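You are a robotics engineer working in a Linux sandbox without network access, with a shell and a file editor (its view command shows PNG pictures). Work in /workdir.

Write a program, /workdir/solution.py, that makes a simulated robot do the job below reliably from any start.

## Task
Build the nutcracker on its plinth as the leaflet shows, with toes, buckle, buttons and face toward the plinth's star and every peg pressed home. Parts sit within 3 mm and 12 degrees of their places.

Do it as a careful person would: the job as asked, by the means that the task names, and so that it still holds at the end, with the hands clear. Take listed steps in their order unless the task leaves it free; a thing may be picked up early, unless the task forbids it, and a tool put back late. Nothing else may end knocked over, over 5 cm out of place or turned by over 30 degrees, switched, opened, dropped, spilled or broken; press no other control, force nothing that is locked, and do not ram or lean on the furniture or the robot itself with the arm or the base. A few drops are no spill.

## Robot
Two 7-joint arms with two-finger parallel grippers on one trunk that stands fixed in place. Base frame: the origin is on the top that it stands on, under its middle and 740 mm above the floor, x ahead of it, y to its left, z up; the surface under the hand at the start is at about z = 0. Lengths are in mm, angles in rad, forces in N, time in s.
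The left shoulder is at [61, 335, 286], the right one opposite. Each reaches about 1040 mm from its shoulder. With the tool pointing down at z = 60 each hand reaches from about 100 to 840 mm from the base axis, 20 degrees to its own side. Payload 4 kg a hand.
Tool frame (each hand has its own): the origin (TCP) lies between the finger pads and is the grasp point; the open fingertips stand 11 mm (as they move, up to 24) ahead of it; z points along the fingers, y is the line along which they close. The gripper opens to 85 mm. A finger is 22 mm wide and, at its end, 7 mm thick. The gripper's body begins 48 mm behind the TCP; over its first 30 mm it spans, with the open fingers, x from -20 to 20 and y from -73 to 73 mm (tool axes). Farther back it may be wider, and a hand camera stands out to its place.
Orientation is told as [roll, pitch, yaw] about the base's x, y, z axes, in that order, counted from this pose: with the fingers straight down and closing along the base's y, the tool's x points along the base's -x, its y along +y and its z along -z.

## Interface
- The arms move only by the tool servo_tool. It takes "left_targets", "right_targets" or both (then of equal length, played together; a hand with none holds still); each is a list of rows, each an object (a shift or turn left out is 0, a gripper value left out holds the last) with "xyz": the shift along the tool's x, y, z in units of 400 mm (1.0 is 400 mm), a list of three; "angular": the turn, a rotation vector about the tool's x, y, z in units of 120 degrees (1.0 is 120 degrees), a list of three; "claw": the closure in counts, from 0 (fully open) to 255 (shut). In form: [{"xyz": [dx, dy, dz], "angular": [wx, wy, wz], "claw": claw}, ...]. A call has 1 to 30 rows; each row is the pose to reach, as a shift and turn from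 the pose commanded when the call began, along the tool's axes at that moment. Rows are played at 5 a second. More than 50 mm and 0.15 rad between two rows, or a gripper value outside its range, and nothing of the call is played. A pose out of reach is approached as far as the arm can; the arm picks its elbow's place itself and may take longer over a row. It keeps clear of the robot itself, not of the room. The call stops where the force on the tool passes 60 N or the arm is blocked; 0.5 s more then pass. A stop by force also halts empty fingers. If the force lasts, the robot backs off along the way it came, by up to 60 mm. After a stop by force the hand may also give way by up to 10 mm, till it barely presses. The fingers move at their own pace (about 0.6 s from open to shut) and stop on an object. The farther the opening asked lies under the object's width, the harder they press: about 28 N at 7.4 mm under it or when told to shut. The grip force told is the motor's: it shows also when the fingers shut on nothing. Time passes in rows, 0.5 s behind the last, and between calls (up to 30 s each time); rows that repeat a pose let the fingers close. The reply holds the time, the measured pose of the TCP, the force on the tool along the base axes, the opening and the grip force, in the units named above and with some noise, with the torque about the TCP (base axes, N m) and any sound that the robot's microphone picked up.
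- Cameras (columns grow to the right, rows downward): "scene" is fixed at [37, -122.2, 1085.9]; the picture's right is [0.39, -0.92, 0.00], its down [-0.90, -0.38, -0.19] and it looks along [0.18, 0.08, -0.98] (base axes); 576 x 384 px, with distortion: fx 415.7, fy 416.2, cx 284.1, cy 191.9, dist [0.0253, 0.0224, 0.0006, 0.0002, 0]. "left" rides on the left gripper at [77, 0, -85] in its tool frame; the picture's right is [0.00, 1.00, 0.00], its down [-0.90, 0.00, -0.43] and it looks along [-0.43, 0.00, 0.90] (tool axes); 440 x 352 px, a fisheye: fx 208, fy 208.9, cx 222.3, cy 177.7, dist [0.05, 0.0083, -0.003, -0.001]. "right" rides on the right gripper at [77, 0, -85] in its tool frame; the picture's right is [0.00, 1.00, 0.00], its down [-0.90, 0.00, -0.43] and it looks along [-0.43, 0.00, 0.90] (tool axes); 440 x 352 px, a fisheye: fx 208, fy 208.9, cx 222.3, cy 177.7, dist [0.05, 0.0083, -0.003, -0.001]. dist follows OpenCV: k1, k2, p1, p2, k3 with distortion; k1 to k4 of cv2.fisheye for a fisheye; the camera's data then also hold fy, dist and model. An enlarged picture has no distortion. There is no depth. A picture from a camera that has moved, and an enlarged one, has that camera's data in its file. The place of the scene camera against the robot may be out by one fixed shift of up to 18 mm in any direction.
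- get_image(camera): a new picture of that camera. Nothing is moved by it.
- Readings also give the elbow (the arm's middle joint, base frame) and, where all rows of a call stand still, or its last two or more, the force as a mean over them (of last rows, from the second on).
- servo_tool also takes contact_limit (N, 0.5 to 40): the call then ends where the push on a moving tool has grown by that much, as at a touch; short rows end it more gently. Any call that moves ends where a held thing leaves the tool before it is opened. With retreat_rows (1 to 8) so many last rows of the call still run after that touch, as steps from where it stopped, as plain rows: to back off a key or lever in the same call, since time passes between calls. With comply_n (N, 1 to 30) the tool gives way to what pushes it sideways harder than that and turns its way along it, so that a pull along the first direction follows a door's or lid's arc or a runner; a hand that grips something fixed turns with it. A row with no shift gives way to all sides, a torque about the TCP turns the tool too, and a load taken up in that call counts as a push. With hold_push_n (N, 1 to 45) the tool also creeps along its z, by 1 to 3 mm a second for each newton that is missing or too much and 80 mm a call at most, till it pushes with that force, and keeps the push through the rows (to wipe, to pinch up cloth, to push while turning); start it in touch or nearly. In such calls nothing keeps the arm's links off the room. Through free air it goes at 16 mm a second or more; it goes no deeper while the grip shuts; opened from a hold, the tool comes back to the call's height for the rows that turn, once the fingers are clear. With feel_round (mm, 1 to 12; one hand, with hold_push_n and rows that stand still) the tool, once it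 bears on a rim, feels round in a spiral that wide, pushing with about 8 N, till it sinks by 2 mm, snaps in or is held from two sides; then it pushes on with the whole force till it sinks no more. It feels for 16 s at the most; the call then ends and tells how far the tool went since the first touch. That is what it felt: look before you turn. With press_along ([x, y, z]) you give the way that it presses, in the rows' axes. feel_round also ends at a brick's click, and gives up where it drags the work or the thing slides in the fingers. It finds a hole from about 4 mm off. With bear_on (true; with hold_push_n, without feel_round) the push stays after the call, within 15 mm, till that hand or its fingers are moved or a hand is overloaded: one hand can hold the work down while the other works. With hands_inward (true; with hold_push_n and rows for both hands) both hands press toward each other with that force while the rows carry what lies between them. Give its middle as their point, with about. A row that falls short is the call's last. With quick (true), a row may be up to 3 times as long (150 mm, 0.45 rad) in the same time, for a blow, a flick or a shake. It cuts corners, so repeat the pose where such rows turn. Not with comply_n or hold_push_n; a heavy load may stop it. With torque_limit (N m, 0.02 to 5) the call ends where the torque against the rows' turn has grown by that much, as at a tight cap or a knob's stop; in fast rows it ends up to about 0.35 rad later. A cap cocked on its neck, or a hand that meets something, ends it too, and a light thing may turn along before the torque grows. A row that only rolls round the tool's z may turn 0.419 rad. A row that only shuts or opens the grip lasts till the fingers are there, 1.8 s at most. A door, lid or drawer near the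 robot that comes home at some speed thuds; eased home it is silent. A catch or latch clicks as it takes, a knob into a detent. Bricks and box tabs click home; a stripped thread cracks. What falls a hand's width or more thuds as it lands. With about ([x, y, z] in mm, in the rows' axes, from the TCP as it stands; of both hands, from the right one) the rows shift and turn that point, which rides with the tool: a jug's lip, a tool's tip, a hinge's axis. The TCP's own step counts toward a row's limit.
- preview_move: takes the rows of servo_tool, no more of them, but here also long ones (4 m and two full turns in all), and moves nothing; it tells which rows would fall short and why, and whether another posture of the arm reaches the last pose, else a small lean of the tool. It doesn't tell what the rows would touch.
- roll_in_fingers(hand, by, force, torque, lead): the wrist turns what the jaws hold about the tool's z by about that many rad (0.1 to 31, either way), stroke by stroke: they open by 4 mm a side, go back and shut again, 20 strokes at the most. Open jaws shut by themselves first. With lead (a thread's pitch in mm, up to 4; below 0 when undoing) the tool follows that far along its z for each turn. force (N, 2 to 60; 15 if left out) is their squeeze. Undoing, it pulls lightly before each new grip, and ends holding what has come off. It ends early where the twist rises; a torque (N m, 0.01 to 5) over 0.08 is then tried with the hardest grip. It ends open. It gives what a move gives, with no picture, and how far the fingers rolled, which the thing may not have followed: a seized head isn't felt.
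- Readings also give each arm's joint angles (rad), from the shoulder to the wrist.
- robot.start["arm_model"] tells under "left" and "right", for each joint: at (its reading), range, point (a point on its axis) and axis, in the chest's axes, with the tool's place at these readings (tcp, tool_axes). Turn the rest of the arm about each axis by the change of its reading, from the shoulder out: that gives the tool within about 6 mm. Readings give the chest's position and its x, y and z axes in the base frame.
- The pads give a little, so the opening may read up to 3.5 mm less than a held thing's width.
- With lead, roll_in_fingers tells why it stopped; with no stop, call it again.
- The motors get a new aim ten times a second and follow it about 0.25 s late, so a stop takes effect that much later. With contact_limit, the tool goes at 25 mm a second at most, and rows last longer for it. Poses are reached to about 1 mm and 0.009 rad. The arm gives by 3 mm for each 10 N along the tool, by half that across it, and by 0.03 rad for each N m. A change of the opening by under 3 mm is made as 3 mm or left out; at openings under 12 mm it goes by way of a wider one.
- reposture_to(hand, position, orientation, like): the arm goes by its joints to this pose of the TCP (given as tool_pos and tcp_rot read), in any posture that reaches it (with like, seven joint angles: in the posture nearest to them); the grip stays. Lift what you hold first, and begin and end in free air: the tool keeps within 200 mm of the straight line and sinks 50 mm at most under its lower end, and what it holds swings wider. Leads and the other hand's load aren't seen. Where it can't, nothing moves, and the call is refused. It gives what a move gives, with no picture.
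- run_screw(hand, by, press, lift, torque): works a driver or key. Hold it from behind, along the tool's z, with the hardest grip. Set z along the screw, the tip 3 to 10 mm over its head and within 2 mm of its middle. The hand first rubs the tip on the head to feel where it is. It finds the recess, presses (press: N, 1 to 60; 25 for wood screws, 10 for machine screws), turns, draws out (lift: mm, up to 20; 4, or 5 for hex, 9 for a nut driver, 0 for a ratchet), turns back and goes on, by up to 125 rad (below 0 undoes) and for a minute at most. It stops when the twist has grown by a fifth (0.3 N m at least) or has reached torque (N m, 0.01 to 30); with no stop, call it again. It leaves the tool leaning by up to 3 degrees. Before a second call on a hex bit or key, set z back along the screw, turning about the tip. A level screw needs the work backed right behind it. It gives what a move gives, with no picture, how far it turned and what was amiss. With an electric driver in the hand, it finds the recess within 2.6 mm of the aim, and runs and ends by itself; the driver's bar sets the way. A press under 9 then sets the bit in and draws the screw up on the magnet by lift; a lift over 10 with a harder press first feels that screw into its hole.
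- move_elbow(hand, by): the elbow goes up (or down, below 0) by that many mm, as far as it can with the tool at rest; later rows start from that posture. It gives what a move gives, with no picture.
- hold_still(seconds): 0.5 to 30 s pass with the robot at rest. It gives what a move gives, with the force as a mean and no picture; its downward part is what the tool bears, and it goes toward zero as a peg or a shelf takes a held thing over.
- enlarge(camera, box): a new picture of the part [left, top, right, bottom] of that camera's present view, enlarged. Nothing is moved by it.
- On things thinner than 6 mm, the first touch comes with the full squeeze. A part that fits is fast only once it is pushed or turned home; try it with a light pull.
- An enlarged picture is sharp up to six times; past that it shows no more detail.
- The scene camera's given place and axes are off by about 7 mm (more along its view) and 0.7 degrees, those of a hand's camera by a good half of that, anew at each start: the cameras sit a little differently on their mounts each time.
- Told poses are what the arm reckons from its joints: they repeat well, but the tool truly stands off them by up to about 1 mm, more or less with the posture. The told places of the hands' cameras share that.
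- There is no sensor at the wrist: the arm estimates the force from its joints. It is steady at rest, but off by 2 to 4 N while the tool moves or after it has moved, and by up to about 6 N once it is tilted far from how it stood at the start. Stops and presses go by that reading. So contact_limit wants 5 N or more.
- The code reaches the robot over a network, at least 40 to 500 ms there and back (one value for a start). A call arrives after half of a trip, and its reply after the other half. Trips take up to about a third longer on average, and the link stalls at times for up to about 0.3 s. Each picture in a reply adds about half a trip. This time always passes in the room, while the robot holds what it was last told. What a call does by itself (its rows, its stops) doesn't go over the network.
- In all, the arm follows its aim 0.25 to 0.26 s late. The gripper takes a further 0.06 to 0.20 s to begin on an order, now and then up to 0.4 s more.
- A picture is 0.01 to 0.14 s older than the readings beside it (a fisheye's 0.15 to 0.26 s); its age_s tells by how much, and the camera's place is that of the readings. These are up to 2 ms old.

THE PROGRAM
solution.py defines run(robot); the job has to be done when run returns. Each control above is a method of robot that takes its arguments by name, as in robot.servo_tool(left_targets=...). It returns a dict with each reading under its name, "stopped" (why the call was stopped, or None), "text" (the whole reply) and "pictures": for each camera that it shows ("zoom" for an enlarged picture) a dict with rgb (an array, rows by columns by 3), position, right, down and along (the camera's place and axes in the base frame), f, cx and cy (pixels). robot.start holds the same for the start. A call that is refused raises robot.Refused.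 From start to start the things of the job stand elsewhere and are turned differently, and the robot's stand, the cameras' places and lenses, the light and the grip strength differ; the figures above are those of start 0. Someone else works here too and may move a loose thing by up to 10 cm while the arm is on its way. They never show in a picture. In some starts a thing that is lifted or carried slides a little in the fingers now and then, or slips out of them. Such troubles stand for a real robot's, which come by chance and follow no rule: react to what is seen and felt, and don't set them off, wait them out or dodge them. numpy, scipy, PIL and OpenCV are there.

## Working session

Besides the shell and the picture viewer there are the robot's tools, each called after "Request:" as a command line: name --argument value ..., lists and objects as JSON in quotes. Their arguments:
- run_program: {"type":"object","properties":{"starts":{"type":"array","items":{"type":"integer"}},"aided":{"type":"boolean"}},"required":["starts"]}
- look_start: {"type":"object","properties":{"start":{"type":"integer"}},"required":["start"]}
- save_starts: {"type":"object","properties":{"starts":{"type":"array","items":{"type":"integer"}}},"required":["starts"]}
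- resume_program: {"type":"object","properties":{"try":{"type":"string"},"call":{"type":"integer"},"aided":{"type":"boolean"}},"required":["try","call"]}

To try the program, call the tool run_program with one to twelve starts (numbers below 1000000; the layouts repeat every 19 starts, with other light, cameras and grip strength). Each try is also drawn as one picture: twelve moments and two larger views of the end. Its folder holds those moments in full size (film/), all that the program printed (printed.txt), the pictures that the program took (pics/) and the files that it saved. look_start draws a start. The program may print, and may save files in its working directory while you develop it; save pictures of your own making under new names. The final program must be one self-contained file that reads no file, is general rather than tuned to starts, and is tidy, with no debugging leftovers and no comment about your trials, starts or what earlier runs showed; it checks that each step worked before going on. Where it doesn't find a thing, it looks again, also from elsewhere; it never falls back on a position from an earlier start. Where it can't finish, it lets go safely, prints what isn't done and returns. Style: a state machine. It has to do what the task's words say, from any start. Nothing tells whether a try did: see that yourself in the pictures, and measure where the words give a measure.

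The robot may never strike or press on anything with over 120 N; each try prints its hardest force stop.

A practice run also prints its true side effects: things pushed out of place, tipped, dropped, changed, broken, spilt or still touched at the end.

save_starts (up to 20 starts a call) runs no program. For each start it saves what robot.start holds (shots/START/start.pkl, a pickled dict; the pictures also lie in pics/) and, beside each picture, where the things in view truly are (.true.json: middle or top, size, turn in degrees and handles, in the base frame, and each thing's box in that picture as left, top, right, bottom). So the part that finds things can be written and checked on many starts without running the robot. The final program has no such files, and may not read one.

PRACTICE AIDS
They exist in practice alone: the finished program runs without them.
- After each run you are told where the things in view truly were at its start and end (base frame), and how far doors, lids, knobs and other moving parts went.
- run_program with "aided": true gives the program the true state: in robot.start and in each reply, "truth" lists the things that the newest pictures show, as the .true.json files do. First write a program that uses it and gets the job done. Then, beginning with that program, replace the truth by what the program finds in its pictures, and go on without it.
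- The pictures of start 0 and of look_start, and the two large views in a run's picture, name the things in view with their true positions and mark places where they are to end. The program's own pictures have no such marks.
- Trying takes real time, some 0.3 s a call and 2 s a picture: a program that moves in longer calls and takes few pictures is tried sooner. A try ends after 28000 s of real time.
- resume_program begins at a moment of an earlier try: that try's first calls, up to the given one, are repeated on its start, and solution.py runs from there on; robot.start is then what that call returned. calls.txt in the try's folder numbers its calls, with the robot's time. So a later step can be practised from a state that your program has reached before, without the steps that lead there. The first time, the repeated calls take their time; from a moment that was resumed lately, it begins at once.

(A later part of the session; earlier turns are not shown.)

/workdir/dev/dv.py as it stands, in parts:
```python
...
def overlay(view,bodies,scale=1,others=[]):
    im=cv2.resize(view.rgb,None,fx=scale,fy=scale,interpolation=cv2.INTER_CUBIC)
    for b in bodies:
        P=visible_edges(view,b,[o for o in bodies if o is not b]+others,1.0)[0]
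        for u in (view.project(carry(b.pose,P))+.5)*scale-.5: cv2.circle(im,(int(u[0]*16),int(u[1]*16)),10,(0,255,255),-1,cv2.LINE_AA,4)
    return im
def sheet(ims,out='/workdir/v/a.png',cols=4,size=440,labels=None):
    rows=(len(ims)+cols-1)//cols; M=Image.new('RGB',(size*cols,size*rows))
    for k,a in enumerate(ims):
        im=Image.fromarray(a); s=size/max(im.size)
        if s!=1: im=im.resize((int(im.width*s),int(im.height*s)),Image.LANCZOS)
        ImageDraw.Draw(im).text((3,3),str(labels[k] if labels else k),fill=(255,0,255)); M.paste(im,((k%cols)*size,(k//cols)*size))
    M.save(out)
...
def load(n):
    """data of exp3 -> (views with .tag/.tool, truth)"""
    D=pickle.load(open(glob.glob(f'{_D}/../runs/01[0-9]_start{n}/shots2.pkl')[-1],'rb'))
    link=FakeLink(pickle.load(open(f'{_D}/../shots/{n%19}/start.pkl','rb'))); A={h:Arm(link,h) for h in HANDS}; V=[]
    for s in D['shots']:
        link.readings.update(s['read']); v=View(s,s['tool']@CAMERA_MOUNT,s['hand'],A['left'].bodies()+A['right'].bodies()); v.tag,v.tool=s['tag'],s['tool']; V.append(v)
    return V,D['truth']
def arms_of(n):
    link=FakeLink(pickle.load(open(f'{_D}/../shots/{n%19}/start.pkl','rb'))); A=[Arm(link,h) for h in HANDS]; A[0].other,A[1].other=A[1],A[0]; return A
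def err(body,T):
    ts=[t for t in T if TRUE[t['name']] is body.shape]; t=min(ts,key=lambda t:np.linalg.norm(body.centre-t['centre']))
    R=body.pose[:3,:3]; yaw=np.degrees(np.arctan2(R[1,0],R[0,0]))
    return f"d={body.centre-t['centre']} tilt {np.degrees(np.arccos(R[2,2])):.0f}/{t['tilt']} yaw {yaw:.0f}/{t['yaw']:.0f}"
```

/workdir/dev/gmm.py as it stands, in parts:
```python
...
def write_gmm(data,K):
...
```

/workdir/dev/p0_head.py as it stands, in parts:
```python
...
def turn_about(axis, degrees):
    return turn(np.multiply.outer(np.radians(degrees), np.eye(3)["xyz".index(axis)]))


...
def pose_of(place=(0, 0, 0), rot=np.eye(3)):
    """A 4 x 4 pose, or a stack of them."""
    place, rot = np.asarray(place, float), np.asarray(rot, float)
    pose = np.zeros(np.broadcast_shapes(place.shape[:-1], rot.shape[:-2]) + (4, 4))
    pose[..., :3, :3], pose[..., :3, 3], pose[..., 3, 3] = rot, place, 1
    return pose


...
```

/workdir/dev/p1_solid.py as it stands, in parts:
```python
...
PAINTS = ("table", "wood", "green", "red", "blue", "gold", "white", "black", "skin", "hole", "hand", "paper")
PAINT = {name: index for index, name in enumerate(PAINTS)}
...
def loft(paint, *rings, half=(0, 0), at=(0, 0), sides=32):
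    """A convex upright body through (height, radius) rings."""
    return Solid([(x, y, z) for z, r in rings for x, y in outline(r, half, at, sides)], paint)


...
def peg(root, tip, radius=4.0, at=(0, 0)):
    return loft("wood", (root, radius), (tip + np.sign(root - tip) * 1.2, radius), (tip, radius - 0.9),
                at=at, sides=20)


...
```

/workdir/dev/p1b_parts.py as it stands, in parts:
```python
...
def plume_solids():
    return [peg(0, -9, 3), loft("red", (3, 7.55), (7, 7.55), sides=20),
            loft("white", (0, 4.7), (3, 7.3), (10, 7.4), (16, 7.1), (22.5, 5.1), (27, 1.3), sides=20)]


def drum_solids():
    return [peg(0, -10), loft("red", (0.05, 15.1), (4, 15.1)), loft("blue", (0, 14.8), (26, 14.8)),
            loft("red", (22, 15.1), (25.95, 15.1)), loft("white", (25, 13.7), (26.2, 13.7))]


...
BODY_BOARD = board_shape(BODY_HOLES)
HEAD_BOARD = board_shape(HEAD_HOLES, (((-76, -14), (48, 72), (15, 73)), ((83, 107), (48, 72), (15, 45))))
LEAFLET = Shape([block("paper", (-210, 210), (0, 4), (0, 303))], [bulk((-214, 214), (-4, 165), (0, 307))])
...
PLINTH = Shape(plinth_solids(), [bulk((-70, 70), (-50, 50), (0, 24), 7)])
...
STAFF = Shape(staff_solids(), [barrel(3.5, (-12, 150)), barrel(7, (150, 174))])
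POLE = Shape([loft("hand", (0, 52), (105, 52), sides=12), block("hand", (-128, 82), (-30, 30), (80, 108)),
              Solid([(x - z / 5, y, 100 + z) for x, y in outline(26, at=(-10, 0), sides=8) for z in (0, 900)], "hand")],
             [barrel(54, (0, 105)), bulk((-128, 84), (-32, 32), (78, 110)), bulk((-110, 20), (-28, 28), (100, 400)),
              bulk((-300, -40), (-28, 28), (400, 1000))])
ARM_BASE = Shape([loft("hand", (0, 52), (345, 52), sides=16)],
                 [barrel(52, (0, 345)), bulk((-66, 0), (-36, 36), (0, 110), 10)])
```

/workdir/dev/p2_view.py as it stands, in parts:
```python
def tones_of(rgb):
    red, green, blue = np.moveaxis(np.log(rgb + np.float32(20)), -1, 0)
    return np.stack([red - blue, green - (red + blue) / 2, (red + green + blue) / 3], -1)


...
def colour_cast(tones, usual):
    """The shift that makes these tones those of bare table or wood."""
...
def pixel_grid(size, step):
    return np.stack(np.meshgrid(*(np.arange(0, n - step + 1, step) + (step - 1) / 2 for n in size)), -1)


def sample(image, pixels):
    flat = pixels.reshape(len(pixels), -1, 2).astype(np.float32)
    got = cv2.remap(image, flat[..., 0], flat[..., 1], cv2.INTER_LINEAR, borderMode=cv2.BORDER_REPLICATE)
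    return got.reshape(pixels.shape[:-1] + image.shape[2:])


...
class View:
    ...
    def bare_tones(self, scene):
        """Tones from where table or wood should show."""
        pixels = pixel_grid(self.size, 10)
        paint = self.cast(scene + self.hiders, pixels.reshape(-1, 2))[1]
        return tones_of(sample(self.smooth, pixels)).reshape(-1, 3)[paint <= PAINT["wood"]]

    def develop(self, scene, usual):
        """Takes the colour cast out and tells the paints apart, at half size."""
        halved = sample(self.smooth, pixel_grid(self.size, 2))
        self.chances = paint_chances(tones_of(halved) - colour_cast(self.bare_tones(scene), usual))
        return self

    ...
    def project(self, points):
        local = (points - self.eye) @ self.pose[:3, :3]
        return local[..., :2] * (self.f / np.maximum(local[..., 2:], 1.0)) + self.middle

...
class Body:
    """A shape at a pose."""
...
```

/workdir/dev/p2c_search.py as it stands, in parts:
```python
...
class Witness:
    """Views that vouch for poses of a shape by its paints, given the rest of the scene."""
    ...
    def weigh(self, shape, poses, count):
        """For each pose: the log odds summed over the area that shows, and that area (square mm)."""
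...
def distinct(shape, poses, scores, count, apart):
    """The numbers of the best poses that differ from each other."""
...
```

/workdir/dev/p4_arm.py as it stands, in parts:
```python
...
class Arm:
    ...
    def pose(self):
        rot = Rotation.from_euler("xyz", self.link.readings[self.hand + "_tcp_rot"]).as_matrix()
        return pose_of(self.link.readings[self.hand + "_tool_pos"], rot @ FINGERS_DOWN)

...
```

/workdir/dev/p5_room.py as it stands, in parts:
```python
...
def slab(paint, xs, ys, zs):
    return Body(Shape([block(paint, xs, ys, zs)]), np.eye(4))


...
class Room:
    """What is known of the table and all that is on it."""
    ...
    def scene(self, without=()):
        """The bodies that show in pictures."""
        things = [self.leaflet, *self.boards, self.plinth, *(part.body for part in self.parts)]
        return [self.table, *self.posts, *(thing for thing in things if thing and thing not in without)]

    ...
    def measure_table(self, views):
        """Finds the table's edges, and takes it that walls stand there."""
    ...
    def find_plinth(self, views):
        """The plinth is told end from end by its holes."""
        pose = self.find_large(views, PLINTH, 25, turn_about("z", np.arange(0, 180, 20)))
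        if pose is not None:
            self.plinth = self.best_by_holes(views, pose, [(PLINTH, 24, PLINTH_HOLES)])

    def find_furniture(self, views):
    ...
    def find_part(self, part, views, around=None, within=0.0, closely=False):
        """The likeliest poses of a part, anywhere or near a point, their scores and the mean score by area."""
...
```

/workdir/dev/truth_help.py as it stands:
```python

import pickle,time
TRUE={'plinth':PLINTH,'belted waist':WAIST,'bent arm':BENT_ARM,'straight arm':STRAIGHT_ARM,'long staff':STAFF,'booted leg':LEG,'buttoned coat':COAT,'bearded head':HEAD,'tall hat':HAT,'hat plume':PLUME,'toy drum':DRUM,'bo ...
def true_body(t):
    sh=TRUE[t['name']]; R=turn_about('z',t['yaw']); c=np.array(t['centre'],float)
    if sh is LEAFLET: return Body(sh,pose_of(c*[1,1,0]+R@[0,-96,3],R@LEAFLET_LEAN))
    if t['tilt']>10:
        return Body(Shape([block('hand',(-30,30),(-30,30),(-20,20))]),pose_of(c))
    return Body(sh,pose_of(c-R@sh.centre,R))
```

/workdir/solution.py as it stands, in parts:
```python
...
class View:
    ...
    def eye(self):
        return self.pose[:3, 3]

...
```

```bash
cd /workdir/dev; cat > t.py <<'E'
exec(open('dv.py').read())
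n=int(sys.argv[1])
V,T=load(n); S=[v for v in V if v.tag=='survey']
sheet([v.rgb for v in S],cols=4,size=440)
for t in T: print(t['name'],t['centre'],t['tilt'],t['yaw'])
print(S[0].rgb.shape,S[0].f)
E
python3 t.py 2
```

```text
plinth [202.0, 107.0, 12.0] 0 125.0
belted waist [275.0, 378.0, 28.0] 0 13.0
bent arm [326.0, -150.0, 54.0] 2 -93.0
straight arm [336.0, -217.0, 49.0] 1 -93.0
long staff [331.0, -324.0, 96.0] 0 -93.0
booted leg [38.0, 467.0, 10.0] 89 -46.0
booted leg [209.0, 385.0, 46.0] 0 -90.0
buttoned coat [325.0, 281.0, 34.0] 0 -90.0
bearded head [350.0, 553.0, 17.0] 90 176.0
tall hat [136.0, -176.0, 20.0] 89 84.0
hat plume [146.0, -279.0, 8.0] 90 -36.0
toy drum [216.0, -213.0, 23.0] 0 -93.0
nutcracker leaflet [519.0, 118.0, 133.0] 0 -90.0
head board [275.0, -226.0, 37.0] 0 -93.0
body board [275.0, 350.0, 8.0] 0 -90.0
(440, 440, 3) 382.2
```

View /workdir/v/a.png

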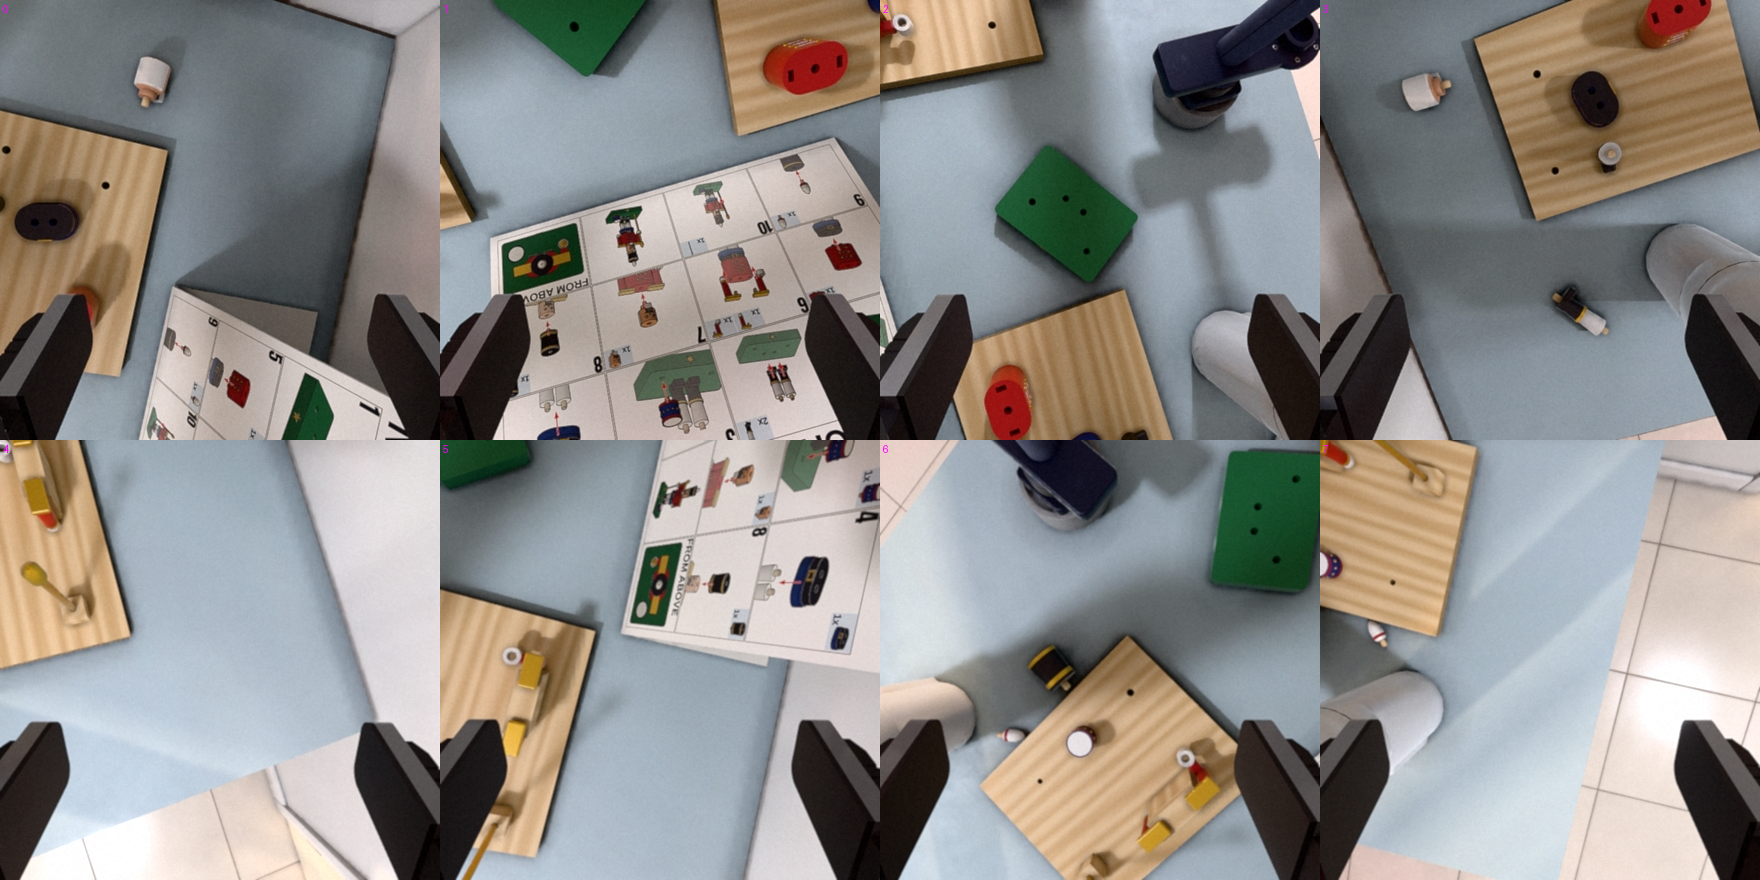

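```bash
cd /workdir/dev; cat > t_close.py <<'E'
exec(open('dv.py').read())
_,mounts=pickle.load(open('lab0.pkl','rb'))
ims=[];labs=[]
for n in map(int,sys.argv[1:]):
    V,T=load(n); S=[v for v in V if v.tag=='survey']; room=Room(arms_of(n)); t=time.time()
    room.usual_cast=colour_cast(np.concatenate([v.bare_tones([slab('table',(80,420),(-480,480),(-30,0))]) for v in S]),np.zeros(3))
    for v in V: v.pose=v.tool@mounts[n,v.hand]
    for v in S: v.develop(room.scene(),room.usual_cast)
    room.measure_table(S); room.find_plinth(S); room.find_furniture(S)
    used=[]
    for p in room.parts:
        ts=[t for t in T if TRUE[t['name']] is p.shape and t not in used][0]; used.append(ts); X=np.array(ts['centre'])
        vs=[v for v in V if v.tag==ts['name'] and np.linalg.norm(v.project(X)-220)<40]
        if not vs: print('no views',p.name); continue
        for v in vs: v.develop(room.scene(),room.usual_cast)
        t=time.time(); poses,sc,q=room.find_part(p,vs,X+[5,5,0],50,True); t1=time.time()-t
        W=Witness(vs,room.scene()); out=[]
        cand=list(poses[distinct(p.shape,poses,sc,3,4)])
        if not p.symmetric: cand.append(poses[0]@pose_of(rot=turn_about('z',180)))
        for P in cand:
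            b=Body(p.shape,P); vv=[copy.copy(v) for v in vs]
            f=fit(vv,[b],[(3,3,3,8,8,8)],room.scene(),view_slack=(.5,.1))[0][0]
            s,a=Witness.weigh(W,p.shape,b.pose[None],700)
            out.append((s[0],a[0],f[:,0].sum(),f[:,1].sum(),b,vv))
        best=max(out,key=lambda o:o[0]+10*o[2]); p.body=best[4]
        print(f'{n} {p.name:12s}',len(vs),err(p.body,T),' | '.join(f'{o[0]:.0f} {o[0]/o[1]:.2f} {o[2]:.0f}/{o[3]:.0f}' for o in out),round(t1,1),round(time.time()-t,1))
        ims+=[overlay(v,[p.body],1,room.scene([p.body]))[110:330,110:330] if p.shape is not STAFF else overlay(v,[p.body]) for v in best[5]]; labs+=[f'{n} {p.name}']*len(vs)
sheet(ims,cols=8,size=220,labels=labs)
E
python3 t_close.py 2 4 2>&1
```

```text
2 first leg    1 d=[-0.81 -0.05 -0.65] tilt 87/89 yaw 108/-46 3793 2.28 225/332 | 3610 2.18 228/335 | 3694 2.21 216/326 | 4513 2.78 261/334 0.2 0.4
2 second leg   2 d=[0.23 0.37 0.15] tilt 0/0 yaw -90/-90 4130 1.89 448/628 | 4211 1.93 455/636 | 3415 1.58 414/625 | 2841 1.33 392/644 0.2 0.5
2 drum         2 d=[ 1.88 -0.87  4.84] tilt 1/0 yaw -27/-93 3958 1.78 705/843 | 3854 1.74 694/840 | 3759 1.70 712/854 0.3 0.5
2 waist        2 d=[-0.56  0.57  0.41] tilt 0/0 yaw 13/13 13811 2.78 864/1267 | 13610 2.72 799/1255 | 13574 2.71 799/1254 0.3 0.5
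2 coat         2 d=[-1.12  0.65  0.37] tilt 0/0 yaw -90/-90 17548 2.70 745/871 | 16928 2.69 716/933 | 15256 2.61 475/810 | 16945 2.69 717/935 0.3 0.7
2 straight arm 2 d=[-0.72 -0.01 -0.31] tilt 1/1 yaw -92/-93 5737 2.62 399/470 | 2086 1.39 116/441 | 2077 1.34 118/457 | 530 0.39 59/202 0.3 0.5
2 bent arm     2 d=[-0.24  0.33  0.9 ] tilt 2/2 yaw -93/-93 6709 2.50 436/576 | 4847 1.83 165/532 | 6257 2.36 427/567 | -2716 -1.43 42/365 0.3 0.5
2 head         2 d=[ 1.11 -0.1   0.19] tilt 89/90 yaw 176/176 9174 2.67 442/624 | 5131 1.49 298/868 0.3 0.5
2 hat          2 d=[-0.44 -0.63 -0.  ] tilt 89/89 yaw -97/84 11242 2.65 656/936 | 11244 2.66 658/938 | 11417 2.67 655/936 0.3 0.5
2 plume        2 d=[-0.56 -0.42  0.97] tilt 90/90 yaw -48/-36 2295 2.87 214/247 | 2222 2.84 211/245 0.3 0.4
2 staff        2 d=[-0.69 -0.88  1.12] tilt 0/0 yaw -74/-93 4014 2.19 160/204 | 3981 2.16 162/205 | 3888 2.12 163/204 0.2 0.3
4 first leg    2 d=[ 7.03  3.85 -4.  ] tilt 89/89 yaw -151/-143 8991 2.83 499/561 | 8039 2.45 488/607 | 8063 2.76 498/595 0.2 0.4
4 second leg   2 d=[-0.22 -0.56 -0.31] tilt 90/90 yaw -95/-97 8250 2.49 527/644 | 8280 2.50 529/646 | 6755 2.04 462/657 | 6804 2.10 463/651 0.2 0.4
4 drum         2 d=[0.57 4.4  4.64] tilt 1/0 yaw 89/-31 5059 2.26 693/839 | 5042 2.26 697/844 | 5015 2.24 697/838 0.2 0.4
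4 waist        2 d=[ 0.07 -0.16 -0.15] tilt 0/0 yaw 127/127 13931 2.81 816/1251 | 13838 2.80 834/1239 0.2 0.4
4 coat         2 d=[ 0.41 -0.47 -0.73] tilt 30/30 yaw 86/86 17204 2.49 694/789 | 15965 2.37 697/1045 0.2 0.3
4 straight arm 2 d=[ 0.33  0.95 -0.79] tilt 1/1 yaw -91/-90 5623 2.58 362/448 | 5623 2.58 358/444 | 2378 0.99 82/499 | 550 0.37 52/188 0.2 0.4
4 bent arm     2 d=[-0.29  0.51 -0.15] tilt 2/2 yaw -90/-90 5874 2.24 437/544 | 5471 2.11 231/523 | 5915 2.27 437/546 | -2109 -1.17 79/351 0.2 0.4
4 head         2 d=[-0.45  0.58  0.21] tilt 89/90 yaw 1/2 8495 2.41 518/866 | 4338 1.24 325/611 0.2 0.4
4 hat          2 d=[ 0.23  0.89 -0.62] tilt 89/89 yaw 81/-92 8007 2.02 632/820 | 8127 2.06 628/817 | 7978 2.03 631/820 0.2 0.4
4 plume        2 d=[0.85 0.1  0.47] tilt 2/0 yaw -128/-90 1211 2.08 141/165 | 1183 2.03 144/168 | 1158 1.98 141/162 0.2 0.3
4 staff        2 d=[4.3  4.34 0.25] tilt 3/0 yaw 95/-90 4299 2.45 174/198 | 4378 2.45 174/198 | 4400 2.51 169/194 0.2 0.3
```

View /workdir/v/a.png

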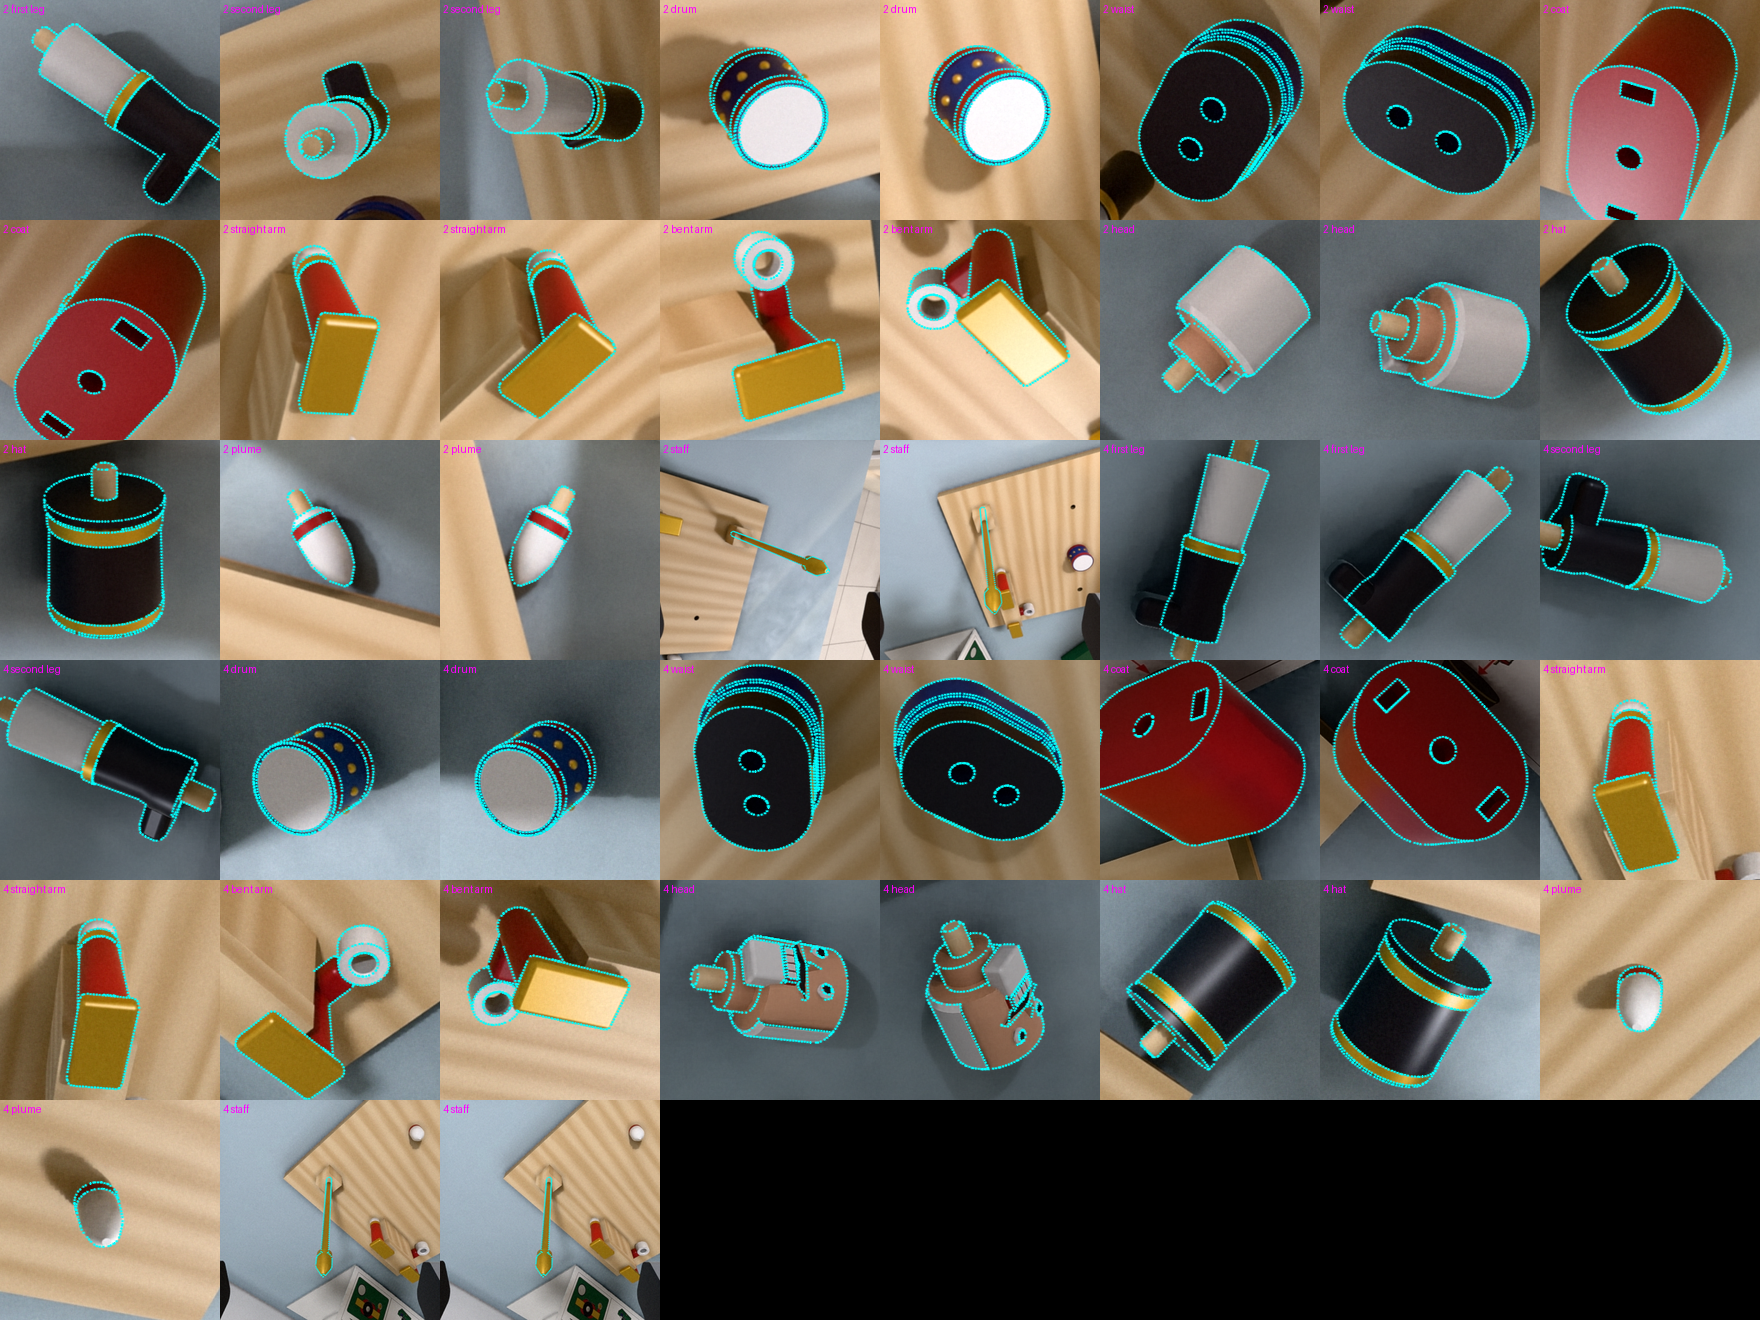

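```bash
cd /workdir/dev; cat > t.py <<'E'
exec(open('dv.py').read())
_,mounts=pickle.load(open('lab0.pkl','rb'))
from collections import defaultdict
R=defaultdict(list); fits={}
for n in (2,4,6,8,9):
    V,T=load(n); S=[v for v in V if v.tag=='survey']; room=Room(arms_of(n)); t=time.time()
    room.usual_cast=colour_cast(np.concatenate([v.bare_tones([slab('table',(80,420),(-480,480),(-30,0))]) for v in S]),np.zeros(3))
    for v in V: v.pose=v.tool@mounts[n,v.hand]
    for v in S: v.develop(room.scene(),room.usual_cast)
    room.measure_table(S); room.find_plinth(S); room.find_furniture(S)
    used=[]
    for p in room.parts:
        ts=[t for t in T if TRUE[t['name']] is p.shape and t not in used][0]; used.append(ts); X=np.array(ts['centre'])
        vs=[v for v in V if v.tag==ts['name'] and np.linalg.norm(v.project(X)-220)<40]
        if not vs: print('no views',p.name); continue
        for v in vs: v.develop(room.scene(),room.usual_cast)
        poses,sc,q=room.find_part(p,vs,X+[5,5,0],50,True)
        W=Witness(vs,room.scene()); out=[]
        cand=list(poses[distinct(p.shape,poses,sc,3,4)])
        if not p.symmetric: cand.append(poses[0]@pose_of(rot=turn_about('z',180)))
        for P in cand:
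            b=Body(p.shape,P); vv=[copy.copy(v) for v in vs]
            f=fit(vv,[b],[(6,6,6,8,8,8)],room.scene(),view_slack=(.5,.1))[0][0]
            s,a=Witness.weigh(W,p.shape,b.pose[None],700)
            out.append((s[0]+10*f[:,0].sum(),b))
        p.body=max(out,key=lambda o:o[0])[1]
        for v in vs:
            b=Body(p.shape,p.body.pose); vv=copy.copy(v)
            for _ in range(2): f=fit([vv],[b],[(15,15,15,8,8,8)],room.scene([p.body]),view_slack=(.01,.01))[0][0]
            R[ts['name']].append(((np.linalg.norm(b.centre-v.eye)/np.linalg.norm(X-v.eye)-1)*100,v.hand[0]+str(n)))
            fits[n,[i for i,w in enumerate(V) if w is v][0]]=(ts['name'],b.pose)
    fits[n]=[(b.shape is HEAD_BOARD,b.pose) for b in room.boards],room.usual_cast,room.extent
for k,r in R.items(): print(f'{k:14s} med {np.median([x for x,_ in r]):5.1f}',' '.join(f'{x:.1f}{h}' for x,h in r))
pickle.dump(fits,open('fits.pkl','wb'))
E
python3 t.py 2>&1
```

```text
booted leg     med   0.1 0.4l2 -0.1l2 -0.2l2 2.9l4 3.1l4 0.4l4 0.1l4 -0.9l6 -0.1l6 -0.1l6 0.1l6 -0.1l8 0.1l8 0.4l8 0.2l8 0.5l9 0.1l9 0.6l9 0.7l9
toy drum       med  -2.9 -2.9r2 -2.8r2 -2.9r4 -2.8r4 -2.7r6 -2.9r6 0.2r8 -1.0r8 -2.9r9 -3.2r9
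belted waist   med   0.0 -0.1l2 -0.2l2 0.2l4 0.0l4 -0.1l6 -0.1l6 0.3l8 0.1l8 -0.0l9 0.3l9
buttoned coat  med   0.1 -0.3l2 -0.3l2 0.1l4 0.3l4 0.1l6 -0.0l6 0.1l8 0.1l8 0.5l9 0.5l9
straight arm   med   0.3 0.0r2 0.4r2 0.5r4 0.7r4 0.2r6 0.1r6 0.3r8 -0.4r8 0.4r9 0.1r9
bent arm       med   0.1 -0.2r2 0.1r2 0.1r4 -0.3r4 1.2r6 0.2r6 1.0r8 -0.1r8 -0.8r9 0.9r9
bearded head   med  -0.1 0.1l2 -0.1l2 -0.1l4 0.1l4 -0.5l6 -0.7l6 0.1l8 -0.2l8 -0.3l9 -0.1l9
tall hat       med   0.1 -0.0r2 0.2r2 1.4r4 0.1r4 0.1r6 0.1r6 0.0r8 -0.0r8 2.6r9 0.4r9
hat plume      med  -1.3 -1.2r2 -1.3r2 -1.2r4 -2.0r4 -1.2r6 -1.1r6 -0.1r8 -2.7r8 -1.7r9 -2.1r9
long staff     med   1.8 2.1r2 1.4r2 2.8r4 2.7r4 1.2r6 1.1r6 0.7r8 1.2r8 2.7r9 3.6r9
```

```bash
cd /workdir/dev; cat > t.py <<'E'
exec(open('dv.py').read())
_,mounts=pickle.load(open('lab0.pkl','rb')); fits=pickle.load(open('fits.pkl','rb'))
ims=[];labs=[]
def crop(v,b,r):
    u=v.project(b.centre).astype(int); im=overlay(v,[b],3); a=np.clip(u*3-r*3,0,440*3-r*6); return im[a[1]:a[1]+r*6,a[0]:a[0]+r*6]
for n,name,r,k in((4,'booted leg',125,2),(9,'toy drum',70,1),(8,'toy drum',70,2),(6,'hat plume',60,1),(9,'long staff',130,1),(9,'tall hat',100,1)):
    V,T=load(n); c=0
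    for i,v in enumerate(V):
        if v.tag==name and (n,i) in fits and c<k:
            c+=1; v.pose=v.tool@mounts[n,v.hand]; b=Body(TRUE[name],fits[n,i][1]); ims.append(crop(v,b,r)); labs.append(f'{n} {name}')
    print([ (t['centre'],t['size']) for t in T if t['name']==name])
sheet(ims,cols=4,size=480,labels=labs)
E
python3 t.py 2>&1; grep -h "booted leg" ../runs/011_start4/*.txt | head -8
```

```text
[([172.0, 188.0, 10.0], [22.0, 33.0, 82.0]), ([212.0, 322.0, 10.0], [22.0, 33.0, 82.0])]
[([185.0, -223.0, 18.0], [30.0, 30.0, 36.0])]
[([182.0, -417.0, 15.0], [30.0, 30.0, 36.0])]
[([188.0, -422.0, 8.0], [15.0, 15.0, 36.0])]
[([453.0, -337.0, 96.0], [14.0, 14.0, 186.0])]
[([229.0, -104.0, 20.0], [40.0, 40.0, 52.0])]
```

View /workdir/v/a.png

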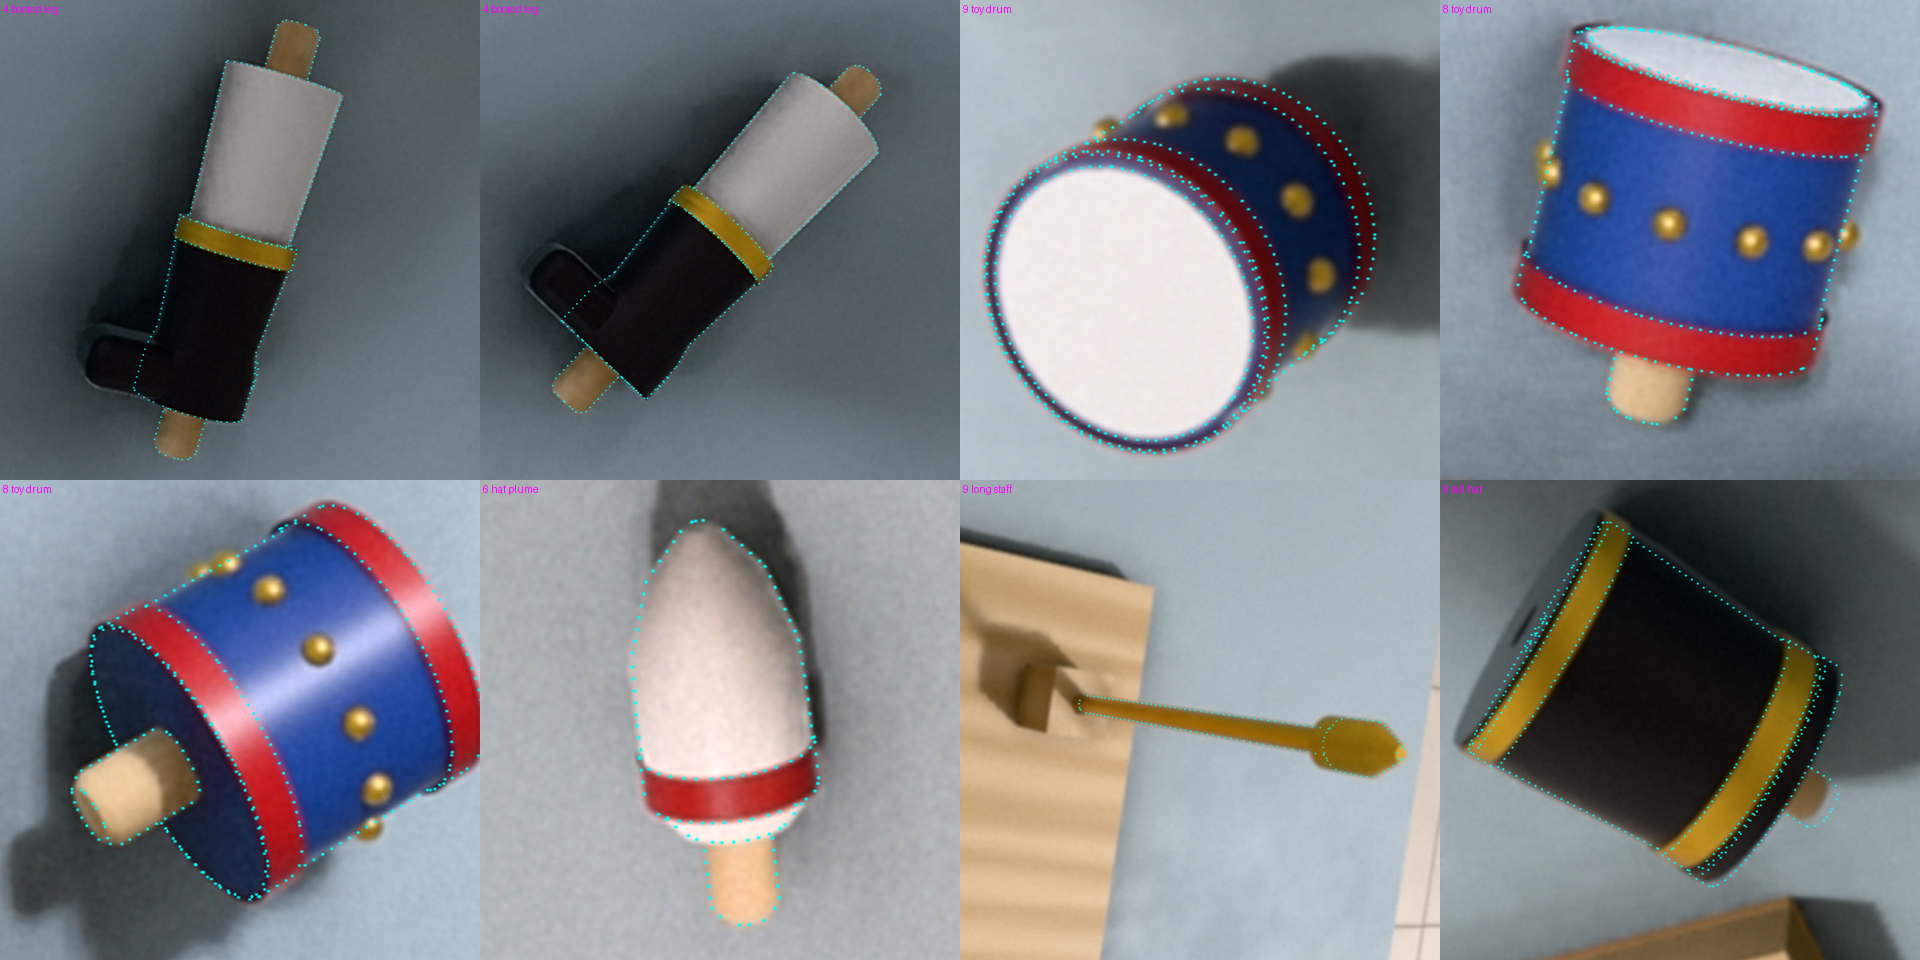

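```bash
cd /workdir/dev; python3 - <<'E'
import re
s=open('p1b_parts.py').read()
s=s.replace('''    return [peg(0, -10), loft("red", (0.05, 15.1), (4, 15.1)), loft("blue", (0, 14.8), (26, 14.8)),
            loft("red", (22, 15.1), (25.95, 15.1)), loft("white", (25, 13.7), (26.2, 13.7))]''','''    return [peg(0, -10), loft("red", (0.05, 15.25), (4, 15.25)), loft("blue", (0, 14.95), (26, 14.95)),
            loft("red", (22, 15.25), (25.95, 15.25)), loft("white", (25, 14.1), (26.2, 14.1))]''')
s=s.replace('''loft("red", (3, 7.55), (7, 7.55), sides=20),
            loft("white", (0, 4.7), (3, 7.3), (10, 7.4), (16, 7.1), (22.5, 5.1), (27, 1.3), sides=20)]''','''loft("red", (3, 7.65), (7, 7.65), sides=20),
            loft("white", (0, 4.7), (3, 7.4), (10, 7.5), (16, 7.2), (22.5, 5.2), (27, 1.4), sides=20)]''')
open('p1b_parts.py','w').write(s)
E
cat > t_tones.py <<'E'
exec(open('dv.py').read()); exec(open('gmm.py').read())
_,mounts=pickle.load(open('lab0.pkl','rb')); fits=pickle.load(open('fits.pkl','rb'))
data={k:[] for k in range(len(PAINTS))}
for n in (2,4,6,8,9):
    V,T=load(n); boards,usual,ext=fits[n]
    base=[slab('table',(0,ext[0,1]-30),ext[1]+[30,-30],(-30,0)),Body(POLE,np.eye(4))]+[Body(ARM_BASE,pose_of([60,y,0])) for y in(330,-330)]
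    B=[true_body(t) for t in T]
    for i,v in enumerate(V):
        if v.tag=='survey': continue
        v.pose=v.tool@mounts[n,v.hand]
        if v.tag=='plinth': own=B[0]; rest=B[1:]
        elif (n,i) in fits:
            own=Body(TRUE[v.tag],fits[n,i][1]); k=np.argmin([np.linalg.norm(b.centre-own.centre) for b in B]); rest=B[:k]+B[k+1:]
            if np.linalg.norm(np.array(T[k]['centre'])-own.centre)>3.5 and 'drum' not in v.tag and 'staff' not in v.tag: continue
        else: continue
        cast=colour_cast(v.bare_tones(base+[b for b in B if b.shape in (BODY_BOARD,HEAD_BOARD,PLINTH,LEAFLET)]),usual)
        px=pixel_grid(v.size,2); d,p,nn,o=v.cast([own]+base+rest+v.hiders,px.reshape(-1,2))
        p=p.reshape(220,220).astype(np.uint8); o=o.reshape(220,220); d=d.reshape(220,220)
        same=lambda k:(cv2.erode(p,np.ones((k,k)))==cv2.dilate(p,np.ones((k,k))))
        good=np.where(o==0,same(3),same(17)&(p<=1)&(d<350))
        tn=tones_of(sample(v.smooth,px))-cast
        for k in np.unique(p[good]):
            if k>=len(PAINTS): continue
            X=tn[good&(p==k)]; 
            if k==1: 
                X1=tn[good&(p==k)&(o==0)]; data[k].append(X1[np.random.permutation(len(X1))[:100]])
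            data[k].append(X[np.random.permutation(len(X))[:300 if k>1 else 200]])
data={k:np.concatenate(x) for k,x in data.items() if x}
print({PAINTS[k]:len(x) for k,x in data.items()})
pickle.dump(data,open('tones.pkl','wb'))
write_gmm(data,dict(table=3,wood=3,green=2,red=3,blue=2,gold=3,white=3,black=2,skin=2))
import matplotlib; matplotlib.use('Agg'); import matplotlib.pyplot as plt
f,ax=plt.subplots(1,3,figsize=(19,7)); col=dict(table='c',wood='tan',green='g',red='r',blue='b',gold='gold',white='gray',black='k',skin='m')
for nme,c in col.items():
    X=data[PAINT[nme]]; X=X[np.random.permutation(len(X))[:2500]]
    ax[0].plot(X[:,0],X[:,1],'.',color=c,ms=1.5); ax[1].plot(X[:,0],X[:,2],'.',color=c,ms=1.5); ax[2].plot(X[:,0],X[:,1],'.',color=c,ms=1.5)
ax[2].set_xlim(-.4,.9); ax[2].set_ylim(-.2,.25); plt.tight_layout(); plt.savefig('/workdir/v/a.png',dpi=90)
E
cp p1c_tones.py old/tones0.py; python3 t_tones.py 2>&1
```

```text
{'table': 29068, 'wood': 28024, 'green': 15000, 'red': 10439, 'blue': 6000, 'gold': 13379, 'white': 15367, 'black': 10916, 'skin': 3000, 'hole': 8875}
    ("table", 0.84, (-0.114, 0.017, 5.103), (0.021, 0.001, 0.009, -0.050, -0.023, 0.174)),
    ("table", 0.09, (-0.040, 0.026, 4.851), (0.042, 0.002, 0.010, -0.058, -0.016, 0.232)),
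    ("table", 0.07, (-0.085, 0.033, 4.601), (0.033, -0.001, 0.016, 0.011, -0.118, 0.193)),
    ("wood", 0.86, (0.425, 0.045, 5.155), (0.068, 0.011, 0.012, -0.098, -0.026, 0.157)),
    ("wood", 0.12, (0.596, 0.090, 4.726), (0.090, 0.018, 0.016, -0.086, -0.047, 0.202)),
    ("green", 0.79, (-0.356, 0.615, 4.259), (0.123, -0.038, 0.055, 0.001, -0.044, 0.172)),
    ("green", 0.21, (-0.198, 0.294, 4.551), (0.149, -0.099, 0.110, 0.309, -0.207, 0.236)),
    ("red", 0.40, (1.228, -0.598, 4.283), (0.350, -0.139, 0.091, -0.269, 0.026, 0.221)),
    ("red", 0.31, (1.587, -0.358, 4.243), (0.154, -0.039, 0.072, -0.065, 0.032, 0.184)),
    ("red", 0.29, (1.501, -0.155, 3.927), (0.188, -0.018, 0.097, -0.143, -0.019, 0.207)),
    ("blue", 0.67, (-0.863, -0.154, 4.014), (0.241, -0.061, 0.098, 0.032, 0.044, 0.282)),
    ("blue", 0.33, (-0.040, -0.196, 4.176), (0.380, 0.133, 0.132, 0.118, 0.237, 0.256)),
    ("gold", 0.79, (1.477, 0.480, 4.549), (0.160, 0.042, 0.046, -0.087, -0.040, 0.197)),
    ("gold", 0.13, (0.436, 0.100, 5.262), (0.186, 0.025, 0.041, -0.038, -0.029, 0.164)),
    ("gold", 0.08, (1.029, 0.308, 4.661), (0.171, 0.045, 0.060, -0.087, -0.095, 0.320)),
    ("white", 0.80, (0.055, -0.008, 5.340), (0.037, 0.001, 0.010, -0.058, -0.016, 0.168)),
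    ("white", 0.14, (0.199, 0.006, 4.884), (0.077, 0.011, 0.013, -0.157, -0.033, 0.202)),
    ("white", 0.06, (-0.024, 0.015, 5.211), (0.038, -0.006, 0.013, -0.123, 0.012, 0.178)),
    ("black", 0.81, (0.042, -0.056, 3.863), (0.164, -0.017, 0.052, 0.017, -0.020, 0.279)),
    ("black", 0.19, (0.698, 0.097, 3.779), (0.192, 0.059, 0.049, 0.059, 0.043, 0.206)),
    ("skin", 0.92, (0.506, -0.036, 5.136), (0.072, 0.003, 0.017, -0.068, -0.032, 0.177)),
    ("skin", 0.08, (0.653, 0.002, 4.713), (0.084, 0.009, 0.021, -0.039, -0.008, 0.173)),
Traceback (most recent call last):
  File "/workdir/dev/t_tones.py", line 32, in <module>
    import matplotlib; matplotlib.use('Agg'); import matplotlib.pyplot as plt
    ^^^^^^^^^^^^^^^^^
ModuleNotFoundError: No module named 'matplotlib'
```

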